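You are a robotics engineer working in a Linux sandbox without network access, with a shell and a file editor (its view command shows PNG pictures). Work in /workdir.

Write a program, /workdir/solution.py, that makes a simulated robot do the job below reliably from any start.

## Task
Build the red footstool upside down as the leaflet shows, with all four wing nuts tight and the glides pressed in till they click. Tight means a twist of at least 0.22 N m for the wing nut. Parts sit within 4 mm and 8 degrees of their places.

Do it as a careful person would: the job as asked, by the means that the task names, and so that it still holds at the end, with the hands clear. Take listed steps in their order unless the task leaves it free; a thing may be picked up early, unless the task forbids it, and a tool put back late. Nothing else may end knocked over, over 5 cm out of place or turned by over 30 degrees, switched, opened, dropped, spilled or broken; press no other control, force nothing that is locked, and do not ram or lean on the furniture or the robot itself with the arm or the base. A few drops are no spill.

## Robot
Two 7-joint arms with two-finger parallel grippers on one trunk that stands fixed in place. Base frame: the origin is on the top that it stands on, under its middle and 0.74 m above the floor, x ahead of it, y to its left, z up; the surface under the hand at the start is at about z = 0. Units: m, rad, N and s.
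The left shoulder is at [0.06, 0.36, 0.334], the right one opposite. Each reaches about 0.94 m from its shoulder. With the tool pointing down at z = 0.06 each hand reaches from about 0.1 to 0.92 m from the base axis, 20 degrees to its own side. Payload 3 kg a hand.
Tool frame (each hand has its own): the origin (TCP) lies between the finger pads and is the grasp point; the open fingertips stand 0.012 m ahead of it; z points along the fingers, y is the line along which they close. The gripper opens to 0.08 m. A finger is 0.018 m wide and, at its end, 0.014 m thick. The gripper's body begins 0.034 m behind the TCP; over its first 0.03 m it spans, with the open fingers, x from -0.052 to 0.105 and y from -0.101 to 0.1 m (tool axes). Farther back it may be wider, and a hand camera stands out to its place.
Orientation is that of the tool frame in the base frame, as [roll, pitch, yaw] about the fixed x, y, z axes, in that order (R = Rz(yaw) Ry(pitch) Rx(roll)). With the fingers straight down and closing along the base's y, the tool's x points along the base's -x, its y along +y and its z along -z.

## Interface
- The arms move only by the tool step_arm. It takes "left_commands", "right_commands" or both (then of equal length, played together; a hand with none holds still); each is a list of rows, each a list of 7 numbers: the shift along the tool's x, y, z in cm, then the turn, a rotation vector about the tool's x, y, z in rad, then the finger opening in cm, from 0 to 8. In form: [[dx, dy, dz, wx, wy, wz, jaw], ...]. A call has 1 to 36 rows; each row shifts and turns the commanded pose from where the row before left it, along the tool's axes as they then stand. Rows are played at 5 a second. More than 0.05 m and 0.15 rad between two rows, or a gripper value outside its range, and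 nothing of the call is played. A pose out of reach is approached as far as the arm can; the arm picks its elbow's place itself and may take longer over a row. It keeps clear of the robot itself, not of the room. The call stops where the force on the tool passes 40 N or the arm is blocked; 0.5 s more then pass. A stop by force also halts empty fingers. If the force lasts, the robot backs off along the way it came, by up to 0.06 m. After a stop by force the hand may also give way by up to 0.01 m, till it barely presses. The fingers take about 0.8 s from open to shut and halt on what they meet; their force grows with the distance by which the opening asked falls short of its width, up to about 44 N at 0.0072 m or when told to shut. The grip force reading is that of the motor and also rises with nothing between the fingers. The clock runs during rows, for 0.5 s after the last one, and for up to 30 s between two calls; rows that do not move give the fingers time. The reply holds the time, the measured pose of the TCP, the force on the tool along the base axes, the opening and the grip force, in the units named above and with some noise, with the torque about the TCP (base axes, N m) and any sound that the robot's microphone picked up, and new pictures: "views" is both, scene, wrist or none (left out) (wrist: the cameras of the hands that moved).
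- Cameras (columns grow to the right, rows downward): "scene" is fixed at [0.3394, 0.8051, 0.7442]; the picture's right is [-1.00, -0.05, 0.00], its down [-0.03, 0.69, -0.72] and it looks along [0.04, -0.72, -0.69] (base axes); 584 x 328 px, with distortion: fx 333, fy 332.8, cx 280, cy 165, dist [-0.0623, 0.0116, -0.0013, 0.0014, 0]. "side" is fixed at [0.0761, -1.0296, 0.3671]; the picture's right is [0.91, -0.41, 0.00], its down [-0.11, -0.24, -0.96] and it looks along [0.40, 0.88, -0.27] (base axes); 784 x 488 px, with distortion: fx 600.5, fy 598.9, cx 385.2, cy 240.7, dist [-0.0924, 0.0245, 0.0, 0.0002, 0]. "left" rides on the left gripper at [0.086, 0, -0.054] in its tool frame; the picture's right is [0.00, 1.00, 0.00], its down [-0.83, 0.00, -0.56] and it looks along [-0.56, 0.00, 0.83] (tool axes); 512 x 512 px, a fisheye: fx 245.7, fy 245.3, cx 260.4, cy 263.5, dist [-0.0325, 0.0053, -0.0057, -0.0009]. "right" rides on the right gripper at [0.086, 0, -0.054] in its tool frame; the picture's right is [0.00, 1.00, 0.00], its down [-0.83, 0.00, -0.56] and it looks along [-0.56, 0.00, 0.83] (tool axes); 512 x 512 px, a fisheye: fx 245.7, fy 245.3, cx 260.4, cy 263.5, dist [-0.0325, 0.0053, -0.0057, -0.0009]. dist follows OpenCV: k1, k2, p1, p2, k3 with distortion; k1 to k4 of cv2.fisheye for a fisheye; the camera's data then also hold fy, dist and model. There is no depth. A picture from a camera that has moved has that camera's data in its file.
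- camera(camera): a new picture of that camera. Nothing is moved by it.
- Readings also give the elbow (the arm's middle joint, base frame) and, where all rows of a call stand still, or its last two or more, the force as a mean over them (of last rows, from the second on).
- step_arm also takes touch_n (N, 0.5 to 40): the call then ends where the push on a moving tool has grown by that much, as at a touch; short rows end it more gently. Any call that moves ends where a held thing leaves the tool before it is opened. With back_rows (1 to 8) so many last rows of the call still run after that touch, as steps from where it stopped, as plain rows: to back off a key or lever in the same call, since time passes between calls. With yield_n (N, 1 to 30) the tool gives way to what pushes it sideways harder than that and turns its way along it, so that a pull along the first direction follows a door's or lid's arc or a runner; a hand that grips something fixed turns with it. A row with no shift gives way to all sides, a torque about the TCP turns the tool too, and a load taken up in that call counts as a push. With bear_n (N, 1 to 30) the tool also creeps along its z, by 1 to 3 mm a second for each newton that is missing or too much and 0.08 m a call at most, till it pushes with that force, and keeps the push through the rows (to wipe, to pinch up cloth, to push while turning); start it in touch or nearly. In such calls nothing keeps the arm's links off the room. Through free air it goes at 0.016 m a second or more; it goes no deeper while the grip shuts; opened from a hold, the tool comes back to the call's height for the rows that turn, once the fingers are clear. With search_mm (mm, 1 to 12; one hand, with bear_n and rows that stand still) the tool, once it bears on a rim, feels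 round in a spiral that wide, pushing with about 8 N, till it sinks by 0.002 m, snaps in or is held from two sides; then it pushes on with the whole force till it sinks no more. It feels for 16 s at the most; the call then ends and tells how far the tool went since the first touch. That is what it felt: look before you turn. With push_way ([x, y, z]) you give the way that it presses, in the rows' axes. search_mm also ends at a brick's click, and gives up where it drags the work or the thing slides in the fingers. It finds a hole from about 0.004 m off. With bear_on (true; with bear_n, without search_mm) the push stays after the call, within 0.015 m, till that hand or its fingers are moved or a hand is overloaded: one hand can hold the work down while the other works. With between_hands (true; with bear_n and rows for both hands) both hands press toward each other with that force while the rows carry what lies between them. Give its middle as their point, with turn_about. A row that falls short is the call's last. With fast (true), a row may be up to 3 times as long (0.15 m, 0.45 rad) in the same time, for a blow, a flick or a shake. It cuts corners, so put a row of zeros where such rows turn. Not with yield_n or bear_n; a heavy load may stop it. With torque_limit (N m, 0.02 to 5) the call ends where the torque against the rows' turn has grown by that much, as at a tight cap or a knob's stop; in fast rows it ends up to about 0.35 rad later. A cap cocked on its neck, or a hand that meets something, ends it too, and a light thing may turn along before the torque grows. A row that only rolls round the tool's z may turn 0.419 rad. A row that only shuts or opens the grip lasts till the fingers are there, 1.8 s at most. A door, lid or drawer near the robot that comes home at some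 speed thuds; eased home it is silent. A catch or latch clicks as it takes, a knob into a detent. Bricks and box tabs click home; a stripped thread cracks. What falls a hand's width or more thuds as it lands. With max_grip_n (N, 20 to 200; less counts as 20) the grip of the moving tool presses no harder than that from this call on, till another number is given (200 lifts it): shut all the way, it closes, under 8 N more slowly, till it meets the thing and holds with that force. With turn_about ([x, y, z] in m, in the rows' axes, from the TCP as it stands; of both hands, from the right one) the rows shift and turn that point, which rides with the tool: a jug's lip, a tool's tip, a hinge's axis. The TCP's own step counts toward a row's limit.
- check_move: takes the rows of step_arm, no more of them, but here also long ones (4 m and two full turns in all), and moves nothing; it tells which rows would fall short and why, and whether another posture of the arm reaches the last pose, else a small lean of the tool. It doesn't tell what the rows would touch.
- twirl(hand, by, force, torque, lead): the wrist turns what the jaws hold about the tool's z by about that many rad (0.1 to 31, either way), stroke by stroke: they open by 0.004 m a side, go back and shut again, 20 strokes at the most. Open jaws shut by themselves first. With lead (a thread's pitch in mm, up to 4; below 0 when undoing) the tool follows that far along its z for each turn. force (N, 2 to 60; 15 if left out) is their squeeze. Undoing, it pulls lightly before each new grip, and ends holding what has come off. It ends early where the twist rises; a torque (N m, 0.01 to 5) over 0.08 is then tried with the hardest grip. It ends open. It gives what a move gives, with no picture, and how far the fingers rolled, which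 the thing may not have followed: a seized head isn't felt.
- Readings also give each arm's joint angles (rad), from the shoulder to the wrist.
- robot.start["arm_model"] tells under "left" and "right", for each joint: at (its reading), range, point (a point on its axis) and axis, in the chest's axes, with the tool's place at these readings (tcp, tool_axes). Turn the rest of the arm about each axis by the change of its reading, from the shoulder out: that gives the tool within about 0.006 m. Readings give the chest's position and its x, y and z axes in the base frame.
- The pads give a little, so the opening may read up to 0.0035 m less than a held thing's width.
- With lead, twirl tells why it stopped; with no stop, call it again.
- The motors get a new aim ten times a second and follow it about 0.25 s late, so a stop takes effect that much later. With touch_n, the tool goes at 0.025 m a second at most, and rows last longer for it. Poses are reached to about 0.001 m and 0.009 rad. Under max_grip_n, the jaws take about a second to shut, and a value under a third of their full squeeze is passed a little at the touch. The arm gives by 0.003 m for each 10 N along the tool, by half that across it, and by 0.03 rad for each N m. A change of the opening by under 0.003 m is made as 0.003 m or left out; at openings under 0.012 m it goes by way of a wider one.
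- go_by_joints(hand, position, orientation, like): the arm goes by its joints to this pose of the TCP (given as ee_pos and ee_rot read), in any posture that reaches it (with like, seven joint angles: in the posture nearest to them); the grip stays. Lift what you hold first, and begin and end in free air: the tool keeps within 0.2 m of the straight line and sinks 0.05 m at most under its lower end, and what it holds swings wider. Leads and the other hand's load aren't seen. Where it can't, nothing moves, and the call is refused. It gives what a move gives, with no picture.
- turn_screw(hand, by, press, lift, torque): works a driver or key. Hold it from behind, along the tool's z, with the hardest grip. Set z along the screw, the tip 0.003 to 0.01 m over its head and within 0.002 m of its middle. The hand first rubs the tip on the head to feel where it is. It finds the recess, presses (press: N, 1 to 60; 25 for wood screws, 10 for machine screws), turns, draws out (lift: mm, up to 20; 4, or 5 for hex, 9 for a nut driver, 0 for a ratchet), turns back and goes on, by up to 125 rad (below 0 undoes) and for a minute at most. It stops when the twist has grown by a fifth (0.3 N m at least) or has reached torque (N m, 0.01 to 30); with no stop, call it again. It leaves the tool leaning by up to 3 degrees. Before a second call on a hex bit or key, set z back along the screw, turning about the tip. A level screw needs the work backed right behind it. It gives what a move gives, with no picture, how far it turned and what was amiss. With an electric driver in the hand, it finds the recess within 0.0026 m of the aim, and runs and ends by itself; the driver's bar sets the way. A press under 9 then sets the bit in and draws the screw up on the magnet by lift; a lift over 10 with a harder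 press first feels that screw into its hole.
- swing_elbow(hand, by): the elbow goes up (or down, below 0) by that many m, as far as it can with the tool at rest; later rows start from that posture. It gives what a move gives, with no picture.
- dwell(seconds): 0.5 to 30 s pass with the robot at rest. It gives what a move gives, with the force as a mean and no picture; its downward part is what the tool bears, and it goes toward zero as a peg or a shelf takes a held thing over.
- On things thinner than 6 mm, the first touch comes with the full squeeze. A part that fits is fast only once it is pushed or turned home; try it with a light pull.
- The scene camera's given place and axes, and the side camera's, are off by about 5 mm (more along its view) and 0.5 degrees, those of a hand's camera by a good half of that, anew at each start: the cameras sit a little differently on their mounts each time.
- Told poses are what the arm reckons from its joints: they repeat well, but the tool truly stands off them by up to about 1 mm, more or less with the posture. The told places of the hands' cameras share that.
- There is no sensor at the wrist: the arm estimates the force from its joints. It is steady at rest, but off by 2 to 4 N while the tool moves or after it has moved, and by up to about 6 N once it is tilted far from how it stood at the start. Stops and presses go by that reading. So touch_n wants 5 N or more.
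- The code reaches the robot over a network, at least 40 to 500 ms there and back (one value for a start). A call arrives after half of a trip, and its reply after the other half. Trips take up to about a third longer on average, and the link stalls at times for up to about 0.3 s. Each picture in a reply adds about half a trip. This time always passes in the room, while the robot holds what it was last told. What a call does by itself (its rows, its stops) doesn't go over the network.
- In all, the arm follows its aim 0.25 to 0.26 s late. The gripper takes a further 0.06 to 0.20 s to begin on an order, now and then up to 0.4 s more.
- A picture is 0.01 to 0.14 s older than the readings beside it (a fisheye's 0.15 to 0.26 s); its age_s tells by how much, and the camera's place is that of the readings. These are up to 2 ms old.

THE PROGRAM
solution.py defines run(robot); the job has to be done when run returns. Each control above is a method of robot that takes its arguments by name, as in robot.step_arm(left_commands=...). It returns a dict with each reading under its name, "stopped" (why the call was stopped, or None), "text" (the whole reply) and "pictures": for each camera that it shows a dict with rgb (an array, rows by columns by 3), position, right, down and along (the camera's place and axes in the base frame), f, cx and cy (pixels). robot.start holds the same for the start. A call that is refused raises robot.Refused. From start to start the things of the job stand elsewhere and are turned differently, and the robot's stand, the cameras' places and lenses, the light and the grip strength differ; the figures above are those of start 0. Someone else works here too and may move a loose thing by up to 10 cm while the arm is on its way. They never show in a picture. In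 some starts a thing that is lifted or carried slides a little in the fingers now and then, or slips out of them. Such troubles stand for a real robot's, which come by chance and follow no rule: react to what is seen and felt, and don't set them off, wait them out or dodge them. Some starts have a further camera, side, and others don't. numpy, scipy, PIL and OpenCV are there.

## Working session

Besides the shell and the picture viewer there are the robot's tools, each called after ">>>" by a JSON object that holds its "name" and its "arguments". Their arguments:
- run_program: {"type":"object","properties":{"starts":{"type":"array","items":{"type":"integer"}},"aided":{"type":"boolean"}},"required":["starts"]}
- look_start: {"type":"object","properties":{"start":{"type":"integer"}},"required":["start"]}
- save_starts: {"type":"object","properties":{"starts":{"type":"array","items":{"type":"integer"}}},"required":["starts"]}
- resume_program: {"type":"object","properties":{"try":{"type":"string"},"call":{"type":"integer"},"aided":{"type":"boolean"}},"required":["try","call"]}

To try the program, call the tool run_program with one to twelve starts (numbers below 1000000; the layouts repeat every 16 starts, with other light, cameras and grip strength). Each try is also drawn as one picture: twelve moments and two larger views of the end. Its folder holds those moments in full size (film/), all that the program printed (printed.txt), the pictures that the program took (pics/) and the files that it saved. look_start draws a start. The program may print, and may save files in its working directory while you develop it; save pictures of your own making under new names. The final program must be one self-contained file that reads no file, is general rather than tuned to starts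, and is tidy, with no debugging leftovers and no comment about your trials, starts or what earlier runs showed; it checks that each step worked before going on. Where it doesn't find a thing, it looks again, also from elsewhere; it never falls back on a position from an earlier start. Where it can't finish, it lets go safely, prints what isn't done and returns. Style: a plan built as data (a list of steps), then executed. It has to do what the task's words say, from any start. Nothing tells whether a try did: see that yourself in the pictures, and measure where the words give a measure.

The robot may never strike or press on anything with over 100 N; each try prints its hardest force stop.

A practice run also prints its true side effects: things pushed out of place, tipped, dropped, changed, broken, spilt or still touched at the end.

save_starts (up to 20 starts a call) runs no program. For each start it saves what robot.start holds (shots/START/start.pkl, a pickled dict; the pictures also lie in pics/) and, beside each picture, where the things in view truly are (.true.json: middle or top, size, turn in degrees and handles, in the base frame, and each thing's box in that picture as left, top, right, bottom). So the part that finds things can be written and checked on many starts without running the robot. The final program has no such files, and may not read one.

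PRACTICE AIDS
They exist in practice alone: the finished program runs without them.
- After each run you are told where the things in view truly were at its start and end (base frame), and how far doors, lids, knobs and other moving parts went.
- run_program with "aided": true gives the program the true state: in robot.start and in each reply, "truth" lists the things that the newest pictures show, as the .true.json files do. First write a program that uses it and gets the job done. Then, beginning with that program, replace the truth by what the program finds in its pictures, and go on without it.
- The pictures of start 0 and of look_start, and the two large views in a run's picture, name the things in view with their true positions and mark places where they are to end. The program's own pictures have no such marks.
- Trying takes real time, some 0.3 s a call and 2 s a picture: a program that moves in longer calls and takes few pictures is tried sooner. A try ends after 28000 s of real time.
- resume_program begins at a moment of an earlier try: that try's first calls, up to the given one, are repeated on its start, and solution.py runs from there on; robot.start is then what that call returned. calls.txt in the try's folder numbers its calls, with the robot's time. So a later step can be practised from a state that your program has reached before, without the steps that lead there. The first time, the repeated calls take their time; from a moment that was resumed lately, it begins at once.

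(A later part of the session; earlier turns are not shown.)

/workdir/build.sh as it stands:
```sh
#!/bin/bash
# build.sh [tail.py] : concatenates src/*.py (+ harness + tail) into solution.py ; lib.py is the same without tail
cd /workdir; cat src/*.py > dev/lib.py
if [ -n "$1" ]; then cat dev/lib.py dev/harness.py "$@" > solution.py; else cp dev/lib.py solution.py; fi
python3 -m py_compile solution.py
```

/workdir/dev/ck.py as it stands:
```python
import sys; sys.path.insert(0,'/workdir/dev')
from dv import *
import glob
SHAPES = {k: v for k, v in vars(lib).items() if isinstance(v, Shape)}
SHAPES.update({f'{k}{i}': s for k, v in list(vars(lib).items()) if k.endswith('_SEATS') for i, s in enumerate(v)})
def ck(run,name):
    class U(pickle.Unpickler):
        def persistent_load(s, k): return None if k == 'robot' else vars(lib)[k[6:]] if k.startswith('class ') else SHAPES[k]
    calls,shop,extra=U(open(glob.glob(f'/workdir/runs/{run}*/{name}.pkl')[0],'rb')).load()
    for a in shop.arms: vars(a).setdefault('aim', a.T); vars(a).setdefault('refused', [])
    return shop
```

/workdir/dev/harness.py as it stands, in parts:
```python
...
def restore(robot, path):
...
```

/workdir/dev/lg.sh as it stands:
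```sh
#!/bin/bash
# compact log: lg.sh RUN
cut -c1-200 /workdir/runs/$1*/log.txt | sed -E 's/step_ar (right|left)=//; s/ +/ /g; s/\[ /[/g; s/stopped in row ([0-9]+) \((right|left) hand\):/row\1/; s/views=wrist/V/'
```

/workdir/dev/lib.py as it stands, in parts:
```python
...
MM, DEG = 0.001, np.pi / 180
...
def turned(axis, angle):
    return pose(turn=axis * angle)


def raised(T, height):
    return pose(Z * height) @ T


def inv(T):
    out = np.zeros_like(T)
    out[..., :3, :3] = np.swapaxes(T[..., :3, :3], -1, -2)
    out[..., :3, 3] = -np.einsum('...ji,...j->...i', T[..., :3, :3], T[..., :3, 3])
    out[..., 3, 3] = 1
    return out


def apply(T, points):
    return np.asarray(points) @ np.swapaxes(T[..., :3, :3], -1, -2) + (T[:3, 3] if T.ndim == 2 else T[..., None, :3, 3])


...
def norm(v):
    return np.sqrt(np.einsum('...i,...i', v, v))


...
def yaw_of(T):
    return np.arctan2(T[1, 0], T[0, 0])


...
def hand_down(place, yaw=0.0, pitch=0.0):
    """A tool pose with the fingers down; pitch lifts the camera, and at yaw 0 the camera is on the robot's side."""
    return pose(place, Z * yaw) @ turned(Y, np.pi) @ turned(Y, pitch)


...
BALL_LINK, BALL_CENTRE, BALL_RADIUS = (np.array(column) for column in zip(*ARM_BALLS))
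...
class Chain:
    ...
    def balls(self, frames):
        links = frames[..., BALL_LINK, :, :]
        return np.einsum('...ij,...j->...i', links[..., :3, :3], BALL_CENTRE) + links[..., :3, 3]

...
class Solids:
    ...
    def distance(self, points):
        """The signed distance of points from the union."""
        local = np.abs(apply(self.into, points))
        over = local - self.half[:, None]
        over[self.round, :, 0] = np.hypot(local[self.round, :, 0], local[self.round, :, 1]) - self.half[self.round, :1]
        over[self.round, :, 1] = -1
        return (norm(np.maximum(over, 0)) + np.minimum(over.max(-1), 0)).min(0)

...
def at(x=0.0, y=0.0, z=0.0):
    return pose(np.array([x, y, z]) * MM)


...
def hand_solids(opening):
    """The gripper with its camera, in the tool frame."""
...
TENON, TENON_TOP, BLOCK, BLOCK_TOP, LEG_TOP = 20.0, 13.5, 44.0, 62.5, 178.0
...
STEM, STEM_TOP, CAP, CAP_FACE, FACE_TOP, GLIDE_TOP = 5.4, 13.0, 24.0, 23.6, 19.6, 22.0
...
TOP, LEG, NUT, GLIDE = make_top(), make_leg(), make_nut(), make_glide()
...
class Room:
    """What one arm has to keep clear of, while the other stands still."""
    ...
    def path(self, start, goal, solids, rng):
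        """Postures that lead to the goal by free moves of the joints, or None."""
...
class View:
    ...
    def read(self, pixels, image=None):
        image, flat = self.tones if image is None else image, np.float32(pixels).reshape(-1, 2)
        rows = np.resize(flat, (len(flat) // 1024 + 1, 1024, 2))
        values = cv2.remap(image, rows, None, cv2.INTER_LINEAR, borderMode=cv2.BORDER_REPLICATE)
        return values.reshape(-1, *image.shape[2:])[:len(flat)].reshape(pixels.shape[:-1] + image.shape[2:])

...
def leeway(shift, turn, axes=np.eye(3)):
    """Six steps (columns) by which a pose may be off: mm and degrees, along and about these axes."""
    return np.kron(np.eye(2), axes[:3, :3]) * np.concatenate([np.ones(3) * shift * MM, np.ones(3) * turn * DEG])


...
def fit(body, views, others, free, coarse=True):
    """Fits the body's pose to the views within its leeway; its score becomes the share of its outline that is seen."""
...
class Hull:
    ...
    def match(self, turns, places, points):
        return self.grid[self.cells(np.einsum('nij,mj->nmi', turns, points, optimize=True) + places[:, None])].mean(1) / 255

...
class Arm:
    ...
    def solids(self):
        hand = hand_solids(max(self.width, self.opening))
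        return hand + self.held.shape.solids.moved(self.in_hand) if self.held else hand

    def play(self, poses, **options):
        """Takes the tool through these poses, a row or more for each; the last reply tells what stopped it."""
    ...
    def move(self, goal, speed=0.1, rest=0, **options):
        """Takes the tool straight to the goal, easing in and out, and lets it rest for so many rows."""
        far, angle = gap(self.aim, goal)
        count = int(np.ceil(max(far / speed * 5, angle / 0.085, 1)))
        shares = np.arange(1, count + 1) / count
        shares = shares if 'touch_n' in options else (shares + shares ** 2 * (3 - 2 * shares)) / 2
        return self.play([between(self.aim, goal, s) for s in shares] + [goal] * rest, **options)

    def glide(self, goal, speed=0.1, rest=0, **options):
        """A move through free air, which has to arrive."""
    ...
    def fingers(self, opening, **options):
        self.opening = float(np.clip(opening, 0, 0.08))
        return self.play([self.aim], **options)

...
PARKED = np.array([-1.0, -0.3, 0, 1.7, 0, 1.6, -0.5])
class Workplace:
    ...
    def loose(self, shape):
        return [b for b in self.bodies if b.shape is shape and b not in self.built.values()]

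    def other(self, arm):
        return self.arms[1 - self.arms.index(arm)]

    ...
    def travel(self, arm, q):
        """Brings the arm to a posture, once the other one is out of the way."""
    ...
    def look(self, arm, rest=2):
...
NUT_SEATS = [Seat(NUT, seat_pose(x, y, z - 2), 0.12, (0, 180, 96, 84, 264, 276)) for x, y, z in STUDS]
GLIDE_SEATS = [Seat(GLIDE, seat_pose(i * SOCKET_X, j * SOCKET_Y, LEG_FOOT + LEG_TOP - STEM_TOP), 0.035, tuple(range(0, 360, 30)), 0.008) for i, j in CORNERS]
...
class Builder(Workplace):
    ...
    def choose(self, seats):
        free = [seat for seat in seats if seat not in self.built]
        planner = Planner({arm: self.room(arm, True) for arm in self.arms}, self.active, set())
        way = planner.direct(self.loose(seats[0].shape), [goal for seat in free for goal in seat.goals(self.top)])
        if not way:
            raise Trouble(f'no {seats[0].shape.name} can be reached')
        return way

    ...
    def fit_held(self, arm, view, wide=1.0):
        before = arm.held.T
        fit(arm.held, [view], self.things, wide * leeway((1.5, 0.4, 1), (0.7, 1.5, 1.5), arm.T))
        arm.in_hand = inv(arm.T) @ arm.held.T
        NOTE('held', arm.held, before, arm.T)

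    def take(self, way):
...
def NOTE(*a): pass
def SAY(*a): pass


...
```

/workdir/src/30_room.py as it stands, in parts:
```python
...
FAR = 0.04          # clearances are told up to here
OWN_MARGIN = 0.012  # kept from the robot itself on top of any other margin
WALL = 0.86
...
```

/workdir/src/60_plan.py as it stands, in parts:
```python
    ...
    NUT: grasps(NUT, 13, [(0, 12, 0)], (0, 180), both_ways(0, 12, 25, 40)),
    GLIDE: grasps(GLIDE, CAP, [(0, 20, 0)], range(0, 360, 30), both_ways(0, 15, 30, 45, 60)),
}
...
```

```bash
cd /workdir; dev/lg.sh 023 | tail -n +9 | sed -E 's/ p \[[^]]*\]//; s/ F \[[^]]*\]//; s/ t[0-9.]+ //' | awk '/^ lag/{printf " %.2f %.1f\n",$2,$4; next} {printf "\n%s",$0}' | grep -v '^$' | grep -v "^ top"
```

```text
#296r 1 M [0.01 0.14 -0.1 ] w39.8 g0.0 
#297r go_by_j M [-0.16 0.13 -0.02] w39.8 g0.1 
stroke right [168, 156] pitch -7.016709298534874e-15 nut 168.1134665388093 cpu 1.2863114390000001
#298r 8 M [-0.18 -0.02 -0.07] w39.8 g0.0 
#299r 1 M [-0.07 -0.03 -0.09] w39.8 g0.1 
#300r 2 V M [-0.07 -0.05 -0.09] w39.8 g0.1 
 nut wing nut score 0.64 at [371.22 61.13 116.3 ] yaw 167.7 tilt 0.2 moved [-0.02 0.51 -0.37] [0.01 0.3 -0.35]
#301r 9 touch=8 M [-0.14 0.02 -0.05] w39.8 g0.2 
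#302r 3 M [-0.14 0.02 -0.05] w39.8 g0.2 
#303r 1 M [-0.14 0.1 -0.03] w13.3 g36.0 
#304r 3 M [-0.15 0.09 0. ] w13.3 g36.0 
#305r 4 M [-0.21 0.17 0.07] w13.3 g35.3  0.35 164.1
#306r 4 M [-0.14 -0.14 0.04] w13.3 g36.2  0.45 160.1
#307r 4 M [-0.07 -0.14 -0.03] w13.3 g36.5  0.21 156.1
#308r 2 V M [-0.14 -0.12 -0.03] w13.3 g36.1 
#309r 1 M [-0.18 -0.14 -0.12] w38.4 g0.0 
#310r 3 M [-0.18 -0.13 -0.11] w38.4 g0.1 
#311r 2 M [-0.18 0.02 -0.11] w38.4 g0.0 
#312r 2 V M [-0.16 0.04 -0.11] w38.4 g0.0 
 nut wing nut score 0.64 at [370.71 61.03 116.18] yaw 162.4 tilt 0.1 moved [0.14 0.27 -0.07] [-0.04 -0.01 -5.33]
#313r 5 M [-0.29 0.03 -0.07] w38.4 g0.0 
#314r 1 M [-0.29 0.03 -0.07] w38.4 g0.0 
#315r go_by_j M [-0.24 0.04 -0.22] w38.4 g0.0 
stroke right [-72, -84, -96, -108] pitch 23.999999999999986 nut 162.39026177627264 cpu 1.6355328219999996
#316r 8 M [-0.12 0.13 -0.1 ] w38.4 g0.0 
#317r 2 V M [-0.14 0.12 -0.11] w38.4 g0.0 
 nut wing nut score 0.53 at [372.02 61.37 117.12] yaw 160.8 tilt 0.1 moved [-0.25 -0.52 1.09] [-0. 0.02 -1.65]
#318r 9 touch=8 M [-0.04 0.03 -0.3 ] w38.4 g0.0 
#319r 3 M [-0.03 0.03 -0.31] w38.4 g0.1 
#320r 1 M [0.25 0.06 0.19] w17.5 g36.0 
#321r 3 M [0.28 0.09 0.19] w17.3 g36.5 
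#322r 4 M [-0.07 0.01 0.23] w17.0 g36.1  1.44 -75.6
#323r 4 M [-0.01 -0.03 0.32] w17.0 g35.7  1.20 -79.6
#324r 4 M [-0.07 0.1 0.23] w17.0 g35.4  1.36 -83.6
#325r 4 M [0.16 -0.15 0.32] w17.3 g36.1  1.35 -87.6
#326r 4 M [-0.02 -0.05 0.28] w17.3 g35.9  1.46 -91.6
#327r 4 M [-0.03 0.02 0.25] w17.5 g36.7  1.44 -95.6
#328r 4 M [-0.02 -0.03 0.29] w17.7 g36.1  1.55 -99.6
#329r 4 M [-0.11 0.05 0.38] w18.2 g36.4  1.42 -103.6
#330r 4 M [-0.31 -0.1 0.44] w18.6 g35.9  0.04 -107.6
#331r 2 V M [-0.36 -0.16 0.24] w18.4 g36.2 
#332r 1 M [-0.18 0.1 -0.28] w38.2 g0.1 
#333r 3 M [-0.18 0.07 -0.28] w38.2 g0.1 
#334r 2 M [-0.15 0.21 -0.3 ] w38.2 g0.0 
#335r 1 M [-0.15 0.12 -0.09] w38.2 g0.0 
#336r 2 V M [-0.13 0.14 -0.08] w38.2 g0.1 
 nut wing nut score 0.48 at [373.72 58.37 117.56] yaw 113.4 tilt 0.2 moved [-0.54 -0.02 0.52] [0.02 -0. -47.25]
#337r 5 M [-0.01 0.08 0.02] w38.2 g0.0 
#338r 1 M [0. 0.09 0.03] w38.2 g0.0 
#339r go_by_j M [-0.08 0.29 -0.03] w38.2 g0.0 
#340r go_by_j M [-0.17 0.35 -0.01] w38.2 g0.1 
stroke right [101, 89, 77] pitch -15.000000000000002 nut 113.3732370231739 cpu 1.1089233199999997
#341r 8 M [-0.38 0.25 -0.01] w38.2 g0.1 
#342r 2 V M [-0.38 0.25 -0.01] w38.2 g0.0 
 nut wing nut score 0.57 at [372.93 58.93 115.95] yaw 112.4 tilt 0.2 moved [0.47 0.74 -1.61] [-0.04 0.01 -0.89]
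#343r 9 touch=8 M [-0.32 0.18 -0.06] w38.2 g0.1 
#344r 3 M [-0.3 0.17 -0.05] w38.2 g0.2 
#345r 1 M [-0.24 0.42 0.08] w13.6 g36.5 
#346r 3 M [-0.21 0.37 0.1 ] w13.6 g35.9 
#347r 4 M [-0.25 0.12 0. ] w13.6 g35.9  0.06 97.3
#348r 4 M [-0.17 0.12 -0.12] w13.6 g35.8  -0.07 93.3
#349r 4 M [-0.07 0.21 -0.29] w13.6 g36.1  0.15 89.3
#350r 4 M [-0.07 0.08 -0.09] w13.8 g35.8  0.37 85.3
#351r 4 M [-0.21 0.31 0.39] w13.8 g36.1  1.05 81.3
#352r 4 M [-0.11 0.46 0.52] w14.0 g36.0  1.21 77.3
#353r 2 V M [-0.17 0.37 0.43] w14.0 g36.1 
#354r 1 M [-0.04 0.01 -0.21] w38.0 g0.0 
#355r 3 M [-0.03 0.03 -0.21] w38.0 g0.0 
#356r 2 M [-0.05 0.13 -0.18] w38.0 g0.1 
#357r 2 V M [-0.05 0.13 -0.18] w38.0 g0.1 
 nut wing nut score 0.55 at [373.19 59.05 115.85] yaw 108.4 tilt 0.2 moved [-0.13 -0.56 -0.1 ] [0.08 -0.04 -4.05]
#358r 5 M [-0.04 0.08 -0.09] w38.0 g0.1 
#359r 1 M [-0.13 0.06 -0.11] w38.0 g0.1 
#360r 1 M [-0.12 0.06 -0.12] w38.0 g0.1 
#361r go_by_j M [0. 0.11 -0.2 ] w38.0 g0.1 
stroke right [-72, -84, -96, -108] pitch 23.999999999999993 nut 108.40268744742757 cpu 1.1034815560000002
#362r 8 M [-0.15 0.13 -0.1 ] w38.0 g0.0 
#363r 2 V M [-0.16 0.14 -0.11] w38.0 g0.0 
 nut wing nut score 0.51 at [374.47 58.44 117.09] yaw 108.7 tilt 0.2 moved [0.01 0.21 1.26] [-0.05 0.04 1.15]
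#364r 9 touch=8 M [-0.2 0.15 -0.11] w38.0 g0.0 
#365r 3 M [-0.19 0.14 -0.12] w38.0 g0.0 
#366r 1 M [-0.03 0.27 -0.17] w13.3 g36.1 
#367r 3 M [-0.1 0.25 -0.14] w13.3 g36.2 
#368r 4 M [0.06 -0.11 -0.02] w13.3 g35.7  0.12 -76.5
#369r 4 M [-0.02 0.14 -0.01] w13.6 g36.3  0.51 -80.5
#370r 4 M [-0.21 0.18 -0.01] w13.6 g36.6  0.33 -84.5
#371r 4 M [-0.04 0.12 0.01] w13.6 g35.9  0.14 -88.5
#372r 4 M [0.04 0.13 -0.03] w13.6 g35.5  0.13 -92.5
#373r 4 M [-0.16 0.22 0.05] w13.8 g35.9  0.23 -96.5
#374r 4 M [-0.4 0.27 0.34] w13.8 g35.8  1.14 -100.5
#375r 4 M [-0.4 0.17 0.63] w14.0 g36.0  1.30 -104.5
#376r 4 M [-0.33 0.39 0.62] w14.0 g36.0  1.51 -108.5
#377r 2 V M [-0.36 0.33 0.61] w14.0 g35.5 
#378r 1 M [-0.19 0.14 -0.24] w38.0 g0.2 
#379r 3 M [-0.18 0.15 -0.23] w38.0 g0.1 
#380r 2 M [-0.26 0.2 -0.3 ] w38.0 g0.1 
#381r 2 V M [-0.22 0.2 -0.2 ] w38.0 g0.0 
 nut wing nut score 0.45 at [375. 58.46 117.44] yaw 98.7 tilt 0.3 moved [0.26 0.33 0.28] [-0.05 0.02 -9.69]
#382r 5 M [-0.1 -0.02 -0.33] w38.0 g0.1 
== saved twisted at call 382, cpu 9
```

```bash
cd /workdir
sed -i 's/GLIDE: grasps(GLIDE, CAP, \[(0, 20, 0)\]/GLIDE: grasps(GLIDE, CAP, [(0, 24, 0)]/' src/60_plan.py
cat > dev/t6.py <<'EOF'

def run(robot):
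    try:
        shop, _ = restore(robot, '/workdir/runs/020_start14/twisted.pkl'); shop.__class__ = Fitter
        nut = min(shop.loose(NUT), key=lambda b: -b.T[2, 3]); seat = NUT_SEATS[0]; shop.built[seat] = nut
        arm = shop.arms[1]; arm.glide(raised(arm.aim, 0.09))
        for n in range(2):
            t = time.process_time()
            way = shop.choose(GLIDE_SEATS); arm = way.arm; SAY('cpu', time.process_time() - t, way.grasp.T[:3])
            shop.take(way)
            seat = way.goal.seat; leg = min((b for b in shop.bodies if b.shape is LEG), key=lambda b: norm(b.T[:2, 3] - way.goal.T[:2, 3]))
            in_leg = at(z=LEG_TOP - STEM_TOP) @ turned(Z, yaw_of(way.goal.T) - yaw_of(leg.T))
            shop.travel(arm, way.over_goal)
            for h in (0.035, 0.018):
                arm.glide(raised(leg.T @ in_leg, h) @ inv(arm.in_hand), 0.04)
                view = shop.look(arm); shop.fit_held(arm, view); before = leg.T
                fit(leg, [view], shop.things, leeway((1.5, 1.5, 0.7), (0.7, 0.7, 1))); NOTE('leg', leg, before)
            goal = leg.T @ in_leg @ inv(arm.in_hand)
            arm.glide(raised(goal, 0.016), 0.02); shop.look(arm)
            for force in (6, 12, 20, 30):
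                r = arm.move(raised(goal, -0.012), 0.005, touch_n=force); arm.play([arm.aim] * 2)
                SAY('depth', (arm.T[:3, 3] - goal[:3, 3]) / MM)
                if 'click' in r['text']: break
            shop.look(arm)
            arm.held = None; arm.fingers(0.034); shop.built[seat] = way.body; arm.glide(raised(arm.aim, 0.03)); shop.look(arm)
            arm.fingers(0); top = apply(leg.T, Z * (LEG_TOP + GLIDE_TOP - STEM_TOP) * MM)
            T = hand_down(top + Z * 0.012, np.arctan2(-arm.aim[1, 0], -arm.aim[0, 0]))
            arm.glide(raised(T, 0.015))
            for force in (8, 25):
                r = arm.move(raised(T, -0.015), 0.006, touch_n=force); arm.play([arm.aim] * 2); SAY('press', (arm.T[:3, 3] - T[:3, 3]) / MM)
            arm.glide(raised(T, 0.04)); shop.look(arm)
    except Exception:
        SAY(traceback.format_exc())
EOF
./build.sh dev/t6.py
```

```text
(no output)
```

>>> {"name": "resume_program", "arguments": {"try": "020_start14", "call": 294}}

```text
start 14: the program ran to its end; ended at 538 s after 14 calls; force stops 0; side effects: none; picture: runs/024_start14/film.png
truly, at the start (base frame, m): padded footstool top middle [0.372, 0.005, 0.069], turned -89.0 degrees; turned leg middle [0.609, 0.327, 0.089], turned -161.0 degrees; turned leg middle [0.469, 0.434, 0.089], turned -169.0 degrees; turned leg middle [0.191, 0.445, 0.089], turned -25.0 degrees; turned leg middle [0.534, 0.182, 0.089], turned 85.0 degrees; long rail middle [0.448, -0.252, 0.024], turned -86.0 degrees; long rail middle [0.594, -0.323, 0.024], turned 127.0 degrees; notched rail middle [0.381, -0.293, 0.024], turned 107.0 degrees; notched rail middle [0.464, -0.419, 0.024], turned -63.0 degrees; long cleat middle [0.293, -0.279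, 0.006], turned -101.0 degrees; short cleat middle [0.147, -0.157, 0.006], turned 84.0 degrees; wing nut middle [0.186, 0.263, 0.01], turned 135.0 degrees; wing nut middle [0.217, 0.011, 0.01], turned 76.0 degrees; wing nut middle [0.087, 0.128, 0.01], turned -35.0 degrees; wing nut middle [0.271, 0.453, 0.01], turned 169.0 degrees; floor glide middle [0.292, 0.52, 0.011], turned 50.0 degrees
truly, at the end (base frame, m): padded footstool top middle [0.372, 0.004, 0.069], turned -89.0 degrees; turned leg middle [0.446, 0.115, 0.144], turned -180.0 degrees; turned leg middle [0.449, -0.105, 0.144], turned 91.0 degrees; turned leg middle [0.296, 0.114, 0.144], turned -89.0 degrees; turned leg middle [0.298, -0.107, 0.144], turned 1.0 degrees; long rail middle [0.297, 0.004, 0.092], turned 91.0 degrees; long rail middle [0.448, 0.005, 0.092], turned 91.0 degrees; notched rail middle [0.373, -0.107, 0.092], turned -179.0 degrees; notched rail middle [0.371, 0.115, 0.092], turned 1.0 degrees; long cleat middle [0.372, 0.004, 0.11], turned -89.0 degrees; short cleat middle [0.147, -0.157, 0.006], turned 84.0 degrees; wing nut middle [0.372, 0.062, 0.126], turned -13.0 degrees; wing nut middle [0.217, 0.011, 0.01], turned 76.0 degrees; wing nut middle [0.087, 0.128, 0.01], turned -35.0 degrees; wing nut middle [0.271, 0.453, 0.01], turned 169.0 degrees; floor glide middle [0.292, 0.52, 0.011], turned 50.0 degrees
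```

```bash
cd /workdir; dev/lg.sh 024 | sed -E 's/ M \[[^]]*\]//; s/ t[0-9.]+ //' | grep -v go_by
```

```text
#295r 5 p [370.7 61.8 257.1] F [-1.7 -0.8 -1.9] w39.8 g0.0 
cpu 1.0623720659999998 [[0.5 0.87 -0. 0. ]
 [0.87 -0.5 -0. 0. ]
 [-0. 0. -1. 0.02]]
#296r 1 p [370.7 62. 256.9] F [-1.5 -0.7 -1.6] w39.8 g0.0 
Traceback (most recent call last):
 File "solution.py", line 1655, in run
 shop.take(way)
 ~~~~~~~~~^^^^^
 File "solution.py", line 1487, in take
 self.travel(arm, way.over_part)
 ~~~~~~~~~~~^^^^^^^^^^^^^^^^^^^^
 File "solution.py", line 1368, in travel
 raise Trouble(f'the {arm.hand} arm finds no free path')
<run_path>.Trouble: the right arm finds no free path
```

```bash
cd /workdir; dev/lg.sh 024 | sed -E 's/ M \[[^]]*\]//; s/ F \[[^]]*\]//; s/ t[0-9.]+ //' | grep -E "go_by|OTHER"
```

```text
#297r go_by_j p [300.5 105.2 375.5] w39.8 g0.1 
#298 go_by_joints REFUSED it found no way there; nothing moved [1.42 -0.11 -0.3 2.08 -0.06 1.16 1.29] [1.33 0.47 0.06 2.12 -0.05 0.55 1.34]
#299r go_by_j p [118. 29.5 139.8] w39.8 g0.0 
#300 go_by_joints REFUSED it found no way there; nothing moved [1.09 0.17 0.14 2.41 0.51 1.14 0.96] [1.33 0.47 0.06 2.12 -0.05 0.55 1.34]
#301r go_by_j p [159.4 131.5 173.2] w39.8 g0.1 
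#302 go_by_joints REFUSED it found no way there; nothing moved [1.19 0.18 0.14 2.25 0.13 0.89 1.25] [1.33 0.47 0.06 2.12 -0.05 0.55 1.34]
#303r go_by_j p [178.9 101.2 89.3] w39.8 g0.0 
#304 go_by_joints REFUSED it found no way there; nothing moved [1.02 0.27 0.27 2.6 -0.07 0.07 1.09] [1.33 0.47 0.06 2.12 -0.05 0.55 1.34]
#305r go_by_j p [170.7 133.1 169.2] w39.8 g0.1 
#306 go_by_joints REFUSED it found no way there; nothing moved [1. 0.1 0.34 2.48 0.06 0.42 1.09] [1.33 0.47 0.06 2.12 -0.05 0.55 1.34]
#307r go_by_j p [386.5 63.7 613.6] w39.8 g0.0 
#308 go_by_joints REFUSED it found no way there; nothing moved [1.14 -0.45 -0.22 2.1 0.19 0.72 1.2 ] [1.33 0.47 0.06 2.12 -0.05 0.55 1.34]
```

```bash
cd /workdir; cat > dev/t_own.py <<'EOF'
import sys; sys.path.insert(0,'/workdir/dev')
from ck import *
import re,glob
shop=ck('020','twisted')
def own(arm,q,other=PARKED):
    shop.other(arm).q=other
    room=Room(arm,shop.other(arm),shop.fixed[:1]); solids=hand_solids(0.04)
    frames=arm.chain.frames(q[None]); balls=arm.chain.balls(frames)[0]; T=frames[0,7]
    names=['ownbase']*5+['otherbase']*5+[f'o{l}' for l in BALL_LINK]+['ohand']*6+[f'own{l}' for l in BALL_LINK[BALL_LINK<2]]
    fixed=np.concatenate([room.balls,balls[BALL_LINK<2]]); radii=np.concatenate([room.radii,BALL_RADIUS[BALL_LINK<2]])
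    tool=solids.distance(apply(inv(T),fixed))-radii
    far=norm(balls[BALL_LINK>3][:,None]-fixed)-BALL_RADIUS[BALL_LINK>3][:,None]-radii
    wrist=solids.distance(apply(inv(T),balls[BALL_LINK==4]))-BALL_RADIUS[BALL_LINK==4]
    st=room.tree.query(apply(T,solids.corners))[0].min()
    return f'tool {tool.min()/MM:.0f} {names[tool.argmin()]}; links {far.min()/MM:.0f} {names[far.min(0).argmin()]}; wrist {wrist.min()/MM:.0f}; stand {st/MM:.0f}; tcp {T[:3,3].round(2)}'
seen=set()
for f in sorted(glob.glob('/workdir/runs/*/log.txt')):
    lines=open(f).read().split('\n')
    for i,l in enumerate(lines):
        if 'go_by_joints REFUSED' in l:
            a=re.findall(r'\[([^\]]*)\]',l)
            if len(a)<2: continue
            q0,q1=(np.array(x.split(),float) for x in a[:2])
            hand=next((m.group(1) for k in lines[i+1:i+3]+lines[i-1::-1] for m in [re.match(r'#\d+ t\S+ ([lr]) ',k)] if m))
            arm=shop.arms['lr'.index(hand)]
            print(f.split('/')[3],hand,q0,q1); print('    from',own(arm,q0)); print('    to  ',own(arm,q1))
EOF
python3 dev/t_own.py | head -40
```

```text
013_start14 r [ 1.05  0.27 -0.93  2.63 -2.63  0.33 -1.65] [ 0.58 -0.21 -0.63  2.26 -1.47  0.12 -1.07]
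    from tool 192 ownbase; links 114 own1; wrist 15; stand 364; tcp [ 0.47 -0.35  0.09]
    to   tool 367 own0; links 152 own1; wrist 15; stand 618; tcp [ 0.65 -0.33  0.45]
013_start14 r [ 1.05  0.27 -0.93  2.63 -2.63  0.33 -1.65] [ 0.84 -0.7  -0.73  2.65 -1.33  0.75 -0.77]
    from tool 192 ownbase; links 114 own1; wrist 15; stand 364; tcp [ 0.47 -0.35  0.09]
    to   tool 212 own0; links 102 own0; wrist 15; stand 496; tcp [ 0.52 -0.35  0.37]
024_start14 r [ 1.42 -0.11 -0.3   2.08 -0.06  1.16  1.29] [ 1.33  0.47  0.06  2.12 -0.05  0.55  1.34]
    from tool 155 o0; links 167 own1; wrist 15; stand 267; tcp [0.3  0.11 0.38]
    to   tool 25 otherbase; links 15 o0; wrist 15; stand 107; tcp [0.16 0.21 0.09]
024_start14 r [1.09 0.17 0.14 2.41 0.51 1.14 0.96] [ 1.33  0.47  0.06  2.12 -0.05  0.55  1.34]
    from tool 150 o0; links 135 o0; wrist 15; stand 39; tcp [0.12 0.03 0.14]
    to   tool 25 otherbase; links 15 o0; wrist 15; stand 107; tcp [0.16 0.21 0.09]
024_start14 r [1.19 0.18 0.14 2.25 0.13 0.89 1.25] [ 1.33  0.47  0.06  2.12 -0.05  0.55  1.34]
    from tool 45 o0; links 76 o0; wrist 15; stand 116; tcp [0.16 0.13 0.18]
    to   tool 25 otherbase; links 15 o0; wrist 15; stand 107; tcp [0.16 0.21 0.09]
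024_start14 r [ 1.02  0.27  0.27  2.6  -0.07  0.07  1.09] [ 1.33  0.47  0.06  2.12 -0.05  0.55  1.34]
    from tool 125 otherbase; links 117 own1; wrist 15; stand 24; tcp [0.17 0.1  0.09]
    to   tool 25 otherbase; links 15 o0; wrist 15; stand 107; tcp [0.16 0.21 0.09]
024_start14 r [1.   0.1  0.34 2.48 0.06 0.42 1.09] [ 1.33  0.47  0.06  2.12 -0.05  0.55  1.34]
    from tool 59 o0; links 113 o0; wrist 15; stand 105; tcp [0.17 0.13 0.17]
    to   tool 25 otherbase; links 15 o0; wrist 15; stand 107; tcp [0.16 0.21 0.09]
024_start14 r [ 1.14 -0.45 -0.22  2.1   0.19  0.72  1.2 ] [ 1.33  0.47  0.06  2.12 -0.05  0.55  1.34]
    from tool 245 o3; links 165 own1; wrist 15; stand 385; tcp [0.39 0.07 0.62]
    to   tool 25 otherbase; links 15 o0; wrist 15; stand 107; tcp [0.16 0.21 0.09]
```

```bash
cd /workdir
sed -i 's/^OWN_MARGIN = 0.012/OWN_MARGIN = 0.028/' src/30_room.py; ./build.sh dev/t6.py
```

```text
(no output)
```

>>> {"name": "resume_program", "arguments": {"try": "020_start14", "call": 294}}

```text
start 14: the program ran to its end; ended at 666 s after 83 calls; force stops 0; side effects: none; picture: runs/025_start14/film.png
truly, at the start (base frame, m): padded footstool top middle [0.372, 0.005, 0.069], turned -89.0 degrees; turned leg middle [0.609, 0.327, 0.089], turned -161.0 degrees; turned leg middle [0.469, 0.434, 0.089], turned -169.0 degrees; turned leg middle [0.191, 0.445, 0.089], turned -25.0 degrees; turned leg middle [0.534, 0.182, 0.089], turned 85.0 degrees; long rail middle [0.448, -0.252, 0.024], turned -86.0 degrees; long rail middle [0.594, -0.323, 0.024], turned 127.0 degrees; notched rail middle [0.381, -0.293, 0.024], turned 107.0 degrees; notched rail middle [0.464, -0.419, 0.024], turned -63.0 degrees; long cleat middle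 [0.293, -0.279, 0.006], turned -101.0 degrees; short cleat middle [0.147, -0.157, 0.006], turned 84.0 degrees; wing nut middle [0.186, 0.263, 0.01], turned 135.0 degrees; wing nut middle [0.217, 0.011, 0.01], turned 76.0 degrees; wing nut middle [0.087, 0.128, 0.01], turned -35.0 degrees; wing nut middle [0.271, 0.453, 0.01], turned 169.0 degrees; floor glide middle [0.292, 0.52, 0.011], turned 50.0 degrees
truly, at the end (base frame, m): padded footstool top middle [0.372, 0.004, 0.069], turned -89.0 degrees; turned leg middle [0.446, 0.115, 0.144], turned -180.0 degrees; turned leg middle [0.449, -0.105, 0.144], turned 91.0 degrees; turned leg middle [0.296, 0.114, 0.144], turned -89.0 degrees; turned leg middle [0.298, -0.107, 0.144], turned 0.0 degrees; long rail middle [0.298, 0.004, 0.092], turned 91.0 degrees; long rail middle [0.448, 0.005, 0.092], turned 91.0 degrees; notched rail middle [0.373, -0.107, 0.092], turned -179.0 degrees; notched rail middle [0.371, 0.115, 0.092], turned 1.0 degrees; long cleat middle [0.372, 0.004, 0.11], turned -89.0 degrees; short cleat middle [0.147, -0.157, 0.006], turned 84.0 degrees; wing nut middle [0.372, 0.062, 0.126], turned -13.0 degrees; wing nut middle [0.217, 0.011, 0.01], turned 76.0 degrees; wing nut middle [0.087, 0.128, 0.01], turned -35.0 degrees; wing nut middle [0.271, 0.453, 0.01], turned 169.0 degrees; floor glide middle [0.292, 0.52, 0.011], turned 50.0 degrees
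```

```bash
cd /workdir; dev/lg.sh 025 | sed -E 's/ M \[[^]]*\]//; s/ t[0-9.]+ //' | grep -v "go_by_j p"
```

```text
#295r 5 p [371.3 62. 257.8] F [-0.9 -0.6 -2.5] w39.8 g0.0 
cpu 1.564413283 [[0.5 0.87 -0. 0. ]
 [0.87 -0.5 -0. 0. ]
 [-0. 0. -1. 0.02]]
#296l step_ar left_=1 p [311.8 752.2 614.5] F [-0.4 1.4 -0.4] w40.0 g0.0 
#301l step_ar left_=2 V p [383. 432.9 88.9] F [-0.3 2.2 0.3] w40.0 g0.1 
 part glide score 0.75 at [382.97 432.41 -0. ] yaw -0.2 tilt 0.0 moved [-0.05 -0.2 -0. ] [0. 0. 0.]
#302l step_ar left_=2 p [382.6 431.9 53.7] F [-0.7 1.9 0.6] w40.0 g0.1 
#303l step_ar left_=7 touch=10 p [383.2 432.1 24.2] F [1. 2.6 1.9] w40.0 g0.0 
#304l step_ar left_=1 p [383.2 432.1 24.2] F [1. 2.7 1.9] w22.3 g36.3 
#305l step_ar left_=4 p [382.3 432.6 88.7] F [-1.6 1.2 -1. ] w22.3 g36.4 
#306l step_ar left_=2 V p [382.5 432.6 88.5] F [-1.6 1.3 -0.8] w22.3 g36.2 
 held glide score 0.03 at [382.27 432.9 64.3 ] yaw -0.2 tilt 0.0 moved [-0.01 0. -0. ] [0. -0. 0.]
#308 go_by_joints REFUSED it found no way there; nothing moved [-1.31 0.61 1.52 2.06 -1.32 1.79 -1.68] [-0.03 -0.63 0.49 2.13 -0.02 1.55 -2.77]
#311l step_ar left_=1 p [297.6 -106.5 278.5] F [1.1 1.8 0.9] w22.3 g36.3 
#312l step_ar left_=2 V p [297.6 -106.5 278.6] F [1.2 1.9 0.9] w22.3 g36.1 
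 held glide score 0.01 at [297.98 -106.34 254.41] yaw -89.5 tilt 0.3 moved [-0.01 -0. -0.01] [0. -0. -0.]
 leg leg score 0.80 at [299.02 -106.28 54.83] yaw 0.7 tilt 0.1 moved [0.3 0.34 0.11] [-0.07 -0.02 0.03]
#313l step_ar left_=3 p [297.7 -106.5 262.3] F [-0.3 1.6 1.3] w22.3 g36.7 
#314l step_ar left_=2 V p [297.8 -106.5 262.5] F [-0.3 1.6 1.3] w22.3 g35.7 
 held glide score 0.02 at [298.14 -106.31 238.35] yaw -89.5 tilt 0.3 moved [-0.05 -0. -0.04] [0. -0. -0.]
 leg leg score 0.79 at [299.21 -106.53 54.97] yaw 0.7 tilt 0.2 moved [0.07 -0.19 0.14] [-0.04 -0.07 -0.01]
#315l step_ar left_=1 p [298. -106.4 259.9] F [-0.5 1.4 1.7] w22.3 g35.8 
#316l step_ar left_=2 V p [298. -106.4 260.1] F [-0.4 1.4 1.6] w22.3 g36.1 
#317l step_ar left_=29 touch=6 p [298.8 -107.4 247.6] F [0.2 2.2 1.4] w22.3 g35.5 row17 TOUCH 
#318l step_ar left_=2 p [298.5 -106.1 247.6] F [0. 1.4 1.1] w22.3 g35.6 
depth [0.12 0.45 3.48]
#319l step_ar left_=16 touch=12 p [298.7 -106.9 247.7] F [0.1 2.4 0.8] w22.3 g36.0 row6 TOUCH 
#320l step_ar left_=2 p [298.7 -106.9 247.7] F [0.1 2.2 0.1] w22.3 g36.1 
depth [0.32 -0.35 3.58]
#321l step_ar left_=16 touch=20 p [299. -107. 246.3] F [-0.1 2.8 0.3] w22.3 g35.7 row11 TOUCH heard: snap
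#322l step_ar left_=2 p [298.2 -106.8 246.4] F [-0.5 1.2 0.1] w22.3 g36.1 
depth [-0.18 -0.25 2.28]
#323l step_ar left_=15 touch=30 p [298.9 -107. 245.5] F [-0.1 1.8 0.9] w22.3 g36.3 row15 TOUCH 
#324l step_ar left_=2 p [298.4 -106.8 245.5] F [0.2 2.1 -0.2] w22.3 g36.1 
depth [0.02 -0.25 1.38]
#325l step_ar left_=2 V p [298.4 -106.7 245.5] F [0.2 2.1 -0.4] w22.3 g35.7 
#326l step_ar left_=1 p [298.4 -106.7 245.5] F [-0.1 2.6 -0.1] w34.3 g0.0 
#327l step_ar left_=2 p [298.4 -106.6 275. ] F [0.1 1.9 -1.4] w34.3 g0.0 
#328l step_ar left_=2 V p [298.3 -106.7 274.8] F [0.2 2. -1.4] w34.3 g0.1 
#329l step_ar left_=1 p [298.3 -106.7 274.7] F [0.2 1.9 -1.4] w0.0 g26.6 
#330l step_ar left_=1 p [298.1 -106.8 268.8] F [0.1 2.7 1.4] w0.0 g26.2 
#331l step_ar left_=26 touch=8 p [298.4 -106.5 256.6] F [-1.2 2.1 1.6] w0.0 g26.7 row14 TOUCH 
#332l step_ar left_=2 p [298.4 -106.5 256.6] F [-1.2 2.1 1.2] w0.0 g26.0 
press [-0.23 -0.22 2.63]
#333l step_ar left_=15 touch=25 p [298.8 -107. 256.6] F [-0.2 0.9 1. ] w0.0 g26.2 row11 TOUCH 
#334l step_ar left_=2 p [298.3 -106. 256.9] F [0.4 0.7 1.2] w0.0 g26.6 
press [-0.33 0.28 2.93]
#335l step_ar left_=2 p [298.2 -106.1 293.6] F [-0.9 1.7 -1.1] w0.0 g26.0 
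#336l step_ar left_=2 V p [298.2 -106.1 293.7] F [-0.7 1.7 -1.1] w0.0 g25.6 
cpu 1.6185897220000003 [[-0.84 0.5 0.22 0. ]
 [0.48 0.87 -0.13 0. ]
 [-0.26 0. -0.97 0.02]]
#337r 1 p [311.9 -751.7 614.5] F [-2.1 0.9 0.2] w39.8 g0.1 
#343r 2 V p [163.1 206.4 89.2] F [-0.8 1.4 1.3] w39.8 g0.0 
 part glide score 0.00 at [162.6 206.76 -0. ] yaw 125.0 tilt 0.0 moved [0. 0. 0.] [0. 0. 0.]
#344r 2 p [162.3 206.6 54.2] F [-0.5 0. -0.3] w39.8 g0.1 
#345r 7 touch=10 p [162.7 206.3 24.2] F [-1.4 2. 1. ] w39.8 g0.0 
#346r 1 p [162.6 206.3 24.2] F [-1.6 2. 0.9] w0.0 g27.8 
#347r 4 p [162.3 206.3 89. ] F [-1.6 0.4 -2.3] w0.0 g27.7 
#348r 2 V p [162.3 206.5 89. ] F [-1.7 0.4 -2.4] w0.0 g27.5 
 held glide score 0.00 at [162.3 207.01 64.8 ] yaw 125.4 tilt 0.1 moved [0. 0. 0.] [0. -0. 0.]
#351r 1 p [450.3 -105.8 279.5] F [-2.3 2.7 -0.9] w0.0 g27.9 
#352r 2 V p [450.2 -105.8 279.4] F [-2.5 2.7 -0.9] w0.0 g28.1 
 held glide score 0.00 at [449.76 -105.55 255.2 ] yaw -179.3 tilt 0.2 moved [0. 0. 0.] [0. 0. 0.]
 leg leg score 0.74 at [449.18 -105.83 55.45] yaw 90.8 tilt 0.3 moved [-0.68 0.79 0.38] [-0.39 -0.11 0.04]
#353r 3 p [448.4 -106.3 262.9] F [-0.1 2.2 1.5] w0.0 g28.3 
#354r 2 V p [448.5 -106.2 263.1] F [-0.2 2. 1.5] w0.0 g28.2 
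 held glide score 0.00 at [448.22 -105.91 238.89] yaw -179.4 tilt 0.2 moved [0. 0. 0.] [-0. -0. 0.]
 leg leg score 0.73 at [449.07 -105.84 55.58] yaw 90.6 tilt 0.3 moved [-0.15 0.14 0.13] [-0.02 -0.09 -0.19]
#355r 1 p [448.4 -106.4 261. ] F [0.5 2.1 1.1] w0.0 g28.4 
#356r 2 V p [448.4 -106.4 261.2] F [0.5 2. 1.2] w0.0 g28.0 
#357r 28 touch=6 p [449.4 -106.9 246.9] F [-1.5 -0.8 0. ] w0.0 g27.9 row18 TOUCH 
#358r 2 p [449.4 -106.9 246.9] F [-1.6 -0.6 -0.3] w0.0 g28.0 
depth [0.87 -0.75 2.11]
#359r 15 touch=12 p [449.6 -106.8 246.8] F [-1.4 -0.2 -0.8] w0.0 g27.4 row7 TOUCH 
#360r 2 p [448.9 -107. 247. ] F [-0.8 0.1 -0.2] w0.0 g28.0 
depth [0.37 -0.85 2.21]
#361r 15 touch=20 p [449.8 -106.9 247. ] F [-2.3 0.7 0.4] w0.0 g27.6 row10 TOUCH 
#362r 2 p [449.9 -106.9 247.1] F [-2.9 1.2 0.2] w0.0 g27.5 
depth [1.37 -0.75 2.31]
#363r 15 touch=30 p [450.2 -107.1 246.9] F [-1.4 1.7 2.3] w0.0 g27.9 row15 TOUCH 
#364r 2 p [449. -107.1 247.1] F [-2.5 1.5 -0.1] w0.0 g28.4 
depth [0.47 -0.95 2.31]
#365r 2 V p [449. -107.1 247.1] F [-2.5 1.5 -0.1] w0.0 g28.4 
#366r 1 p [449. -107.1 247.1] F [-2.4 1.4 -0.3] w34.0 g0.0 
#367r 2 p [448.4 -106.8 276.7] F [-1.1 1.2 -0.9] w34.0 g0.1 
#368r 2 V p [448.5 -106.7 276.5] F [-1.1 1.3 -0.8] w34.0 g0.1 
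#369r 1 p [448.5 -106.7 276.5] F [-1.2 1.3 -0.7] w0.0 g28.6 
#370r 3 p [448.5 -106.4 270.1] F [-2.1 0.8 -0.6] w0.0 g28.3 
#371r 26 touch=8 p [449.1 -106.4 245. ] F [-1. 1.3 1.3] w0.0 g28.3 row25 TOUCH 
#372r 2 p [449.1 -106.4 245. ] F [-1.2 1.3 0.9] w0.0 g27.8 
press [0.94 -0.51 -9.58]
#373r 5 touch=25 p [449.1 -106.4 245. ] F [-1.9 -1.1 11.4] w0.0 g27.7 
#374r 2 p [449.1 -106.4 245. ] F [-1.8 -1.1 11.3] w0.0 g27.9 
press [0.94 -0.51 -9.58]
#375r 3 p [447.5 -105.8 289.7] F [-2. 1.4 -1.4] w0.0 g27.9 
#376r 1 p [448.5 -105.8 294.2] F [-3.3 0.8 -2.3] w0.0 g27.6 
#377r 2 V p [448.5 -105.8 294. ] F [-3.5 0.9 -2.3] w0.0 g28.2 
```

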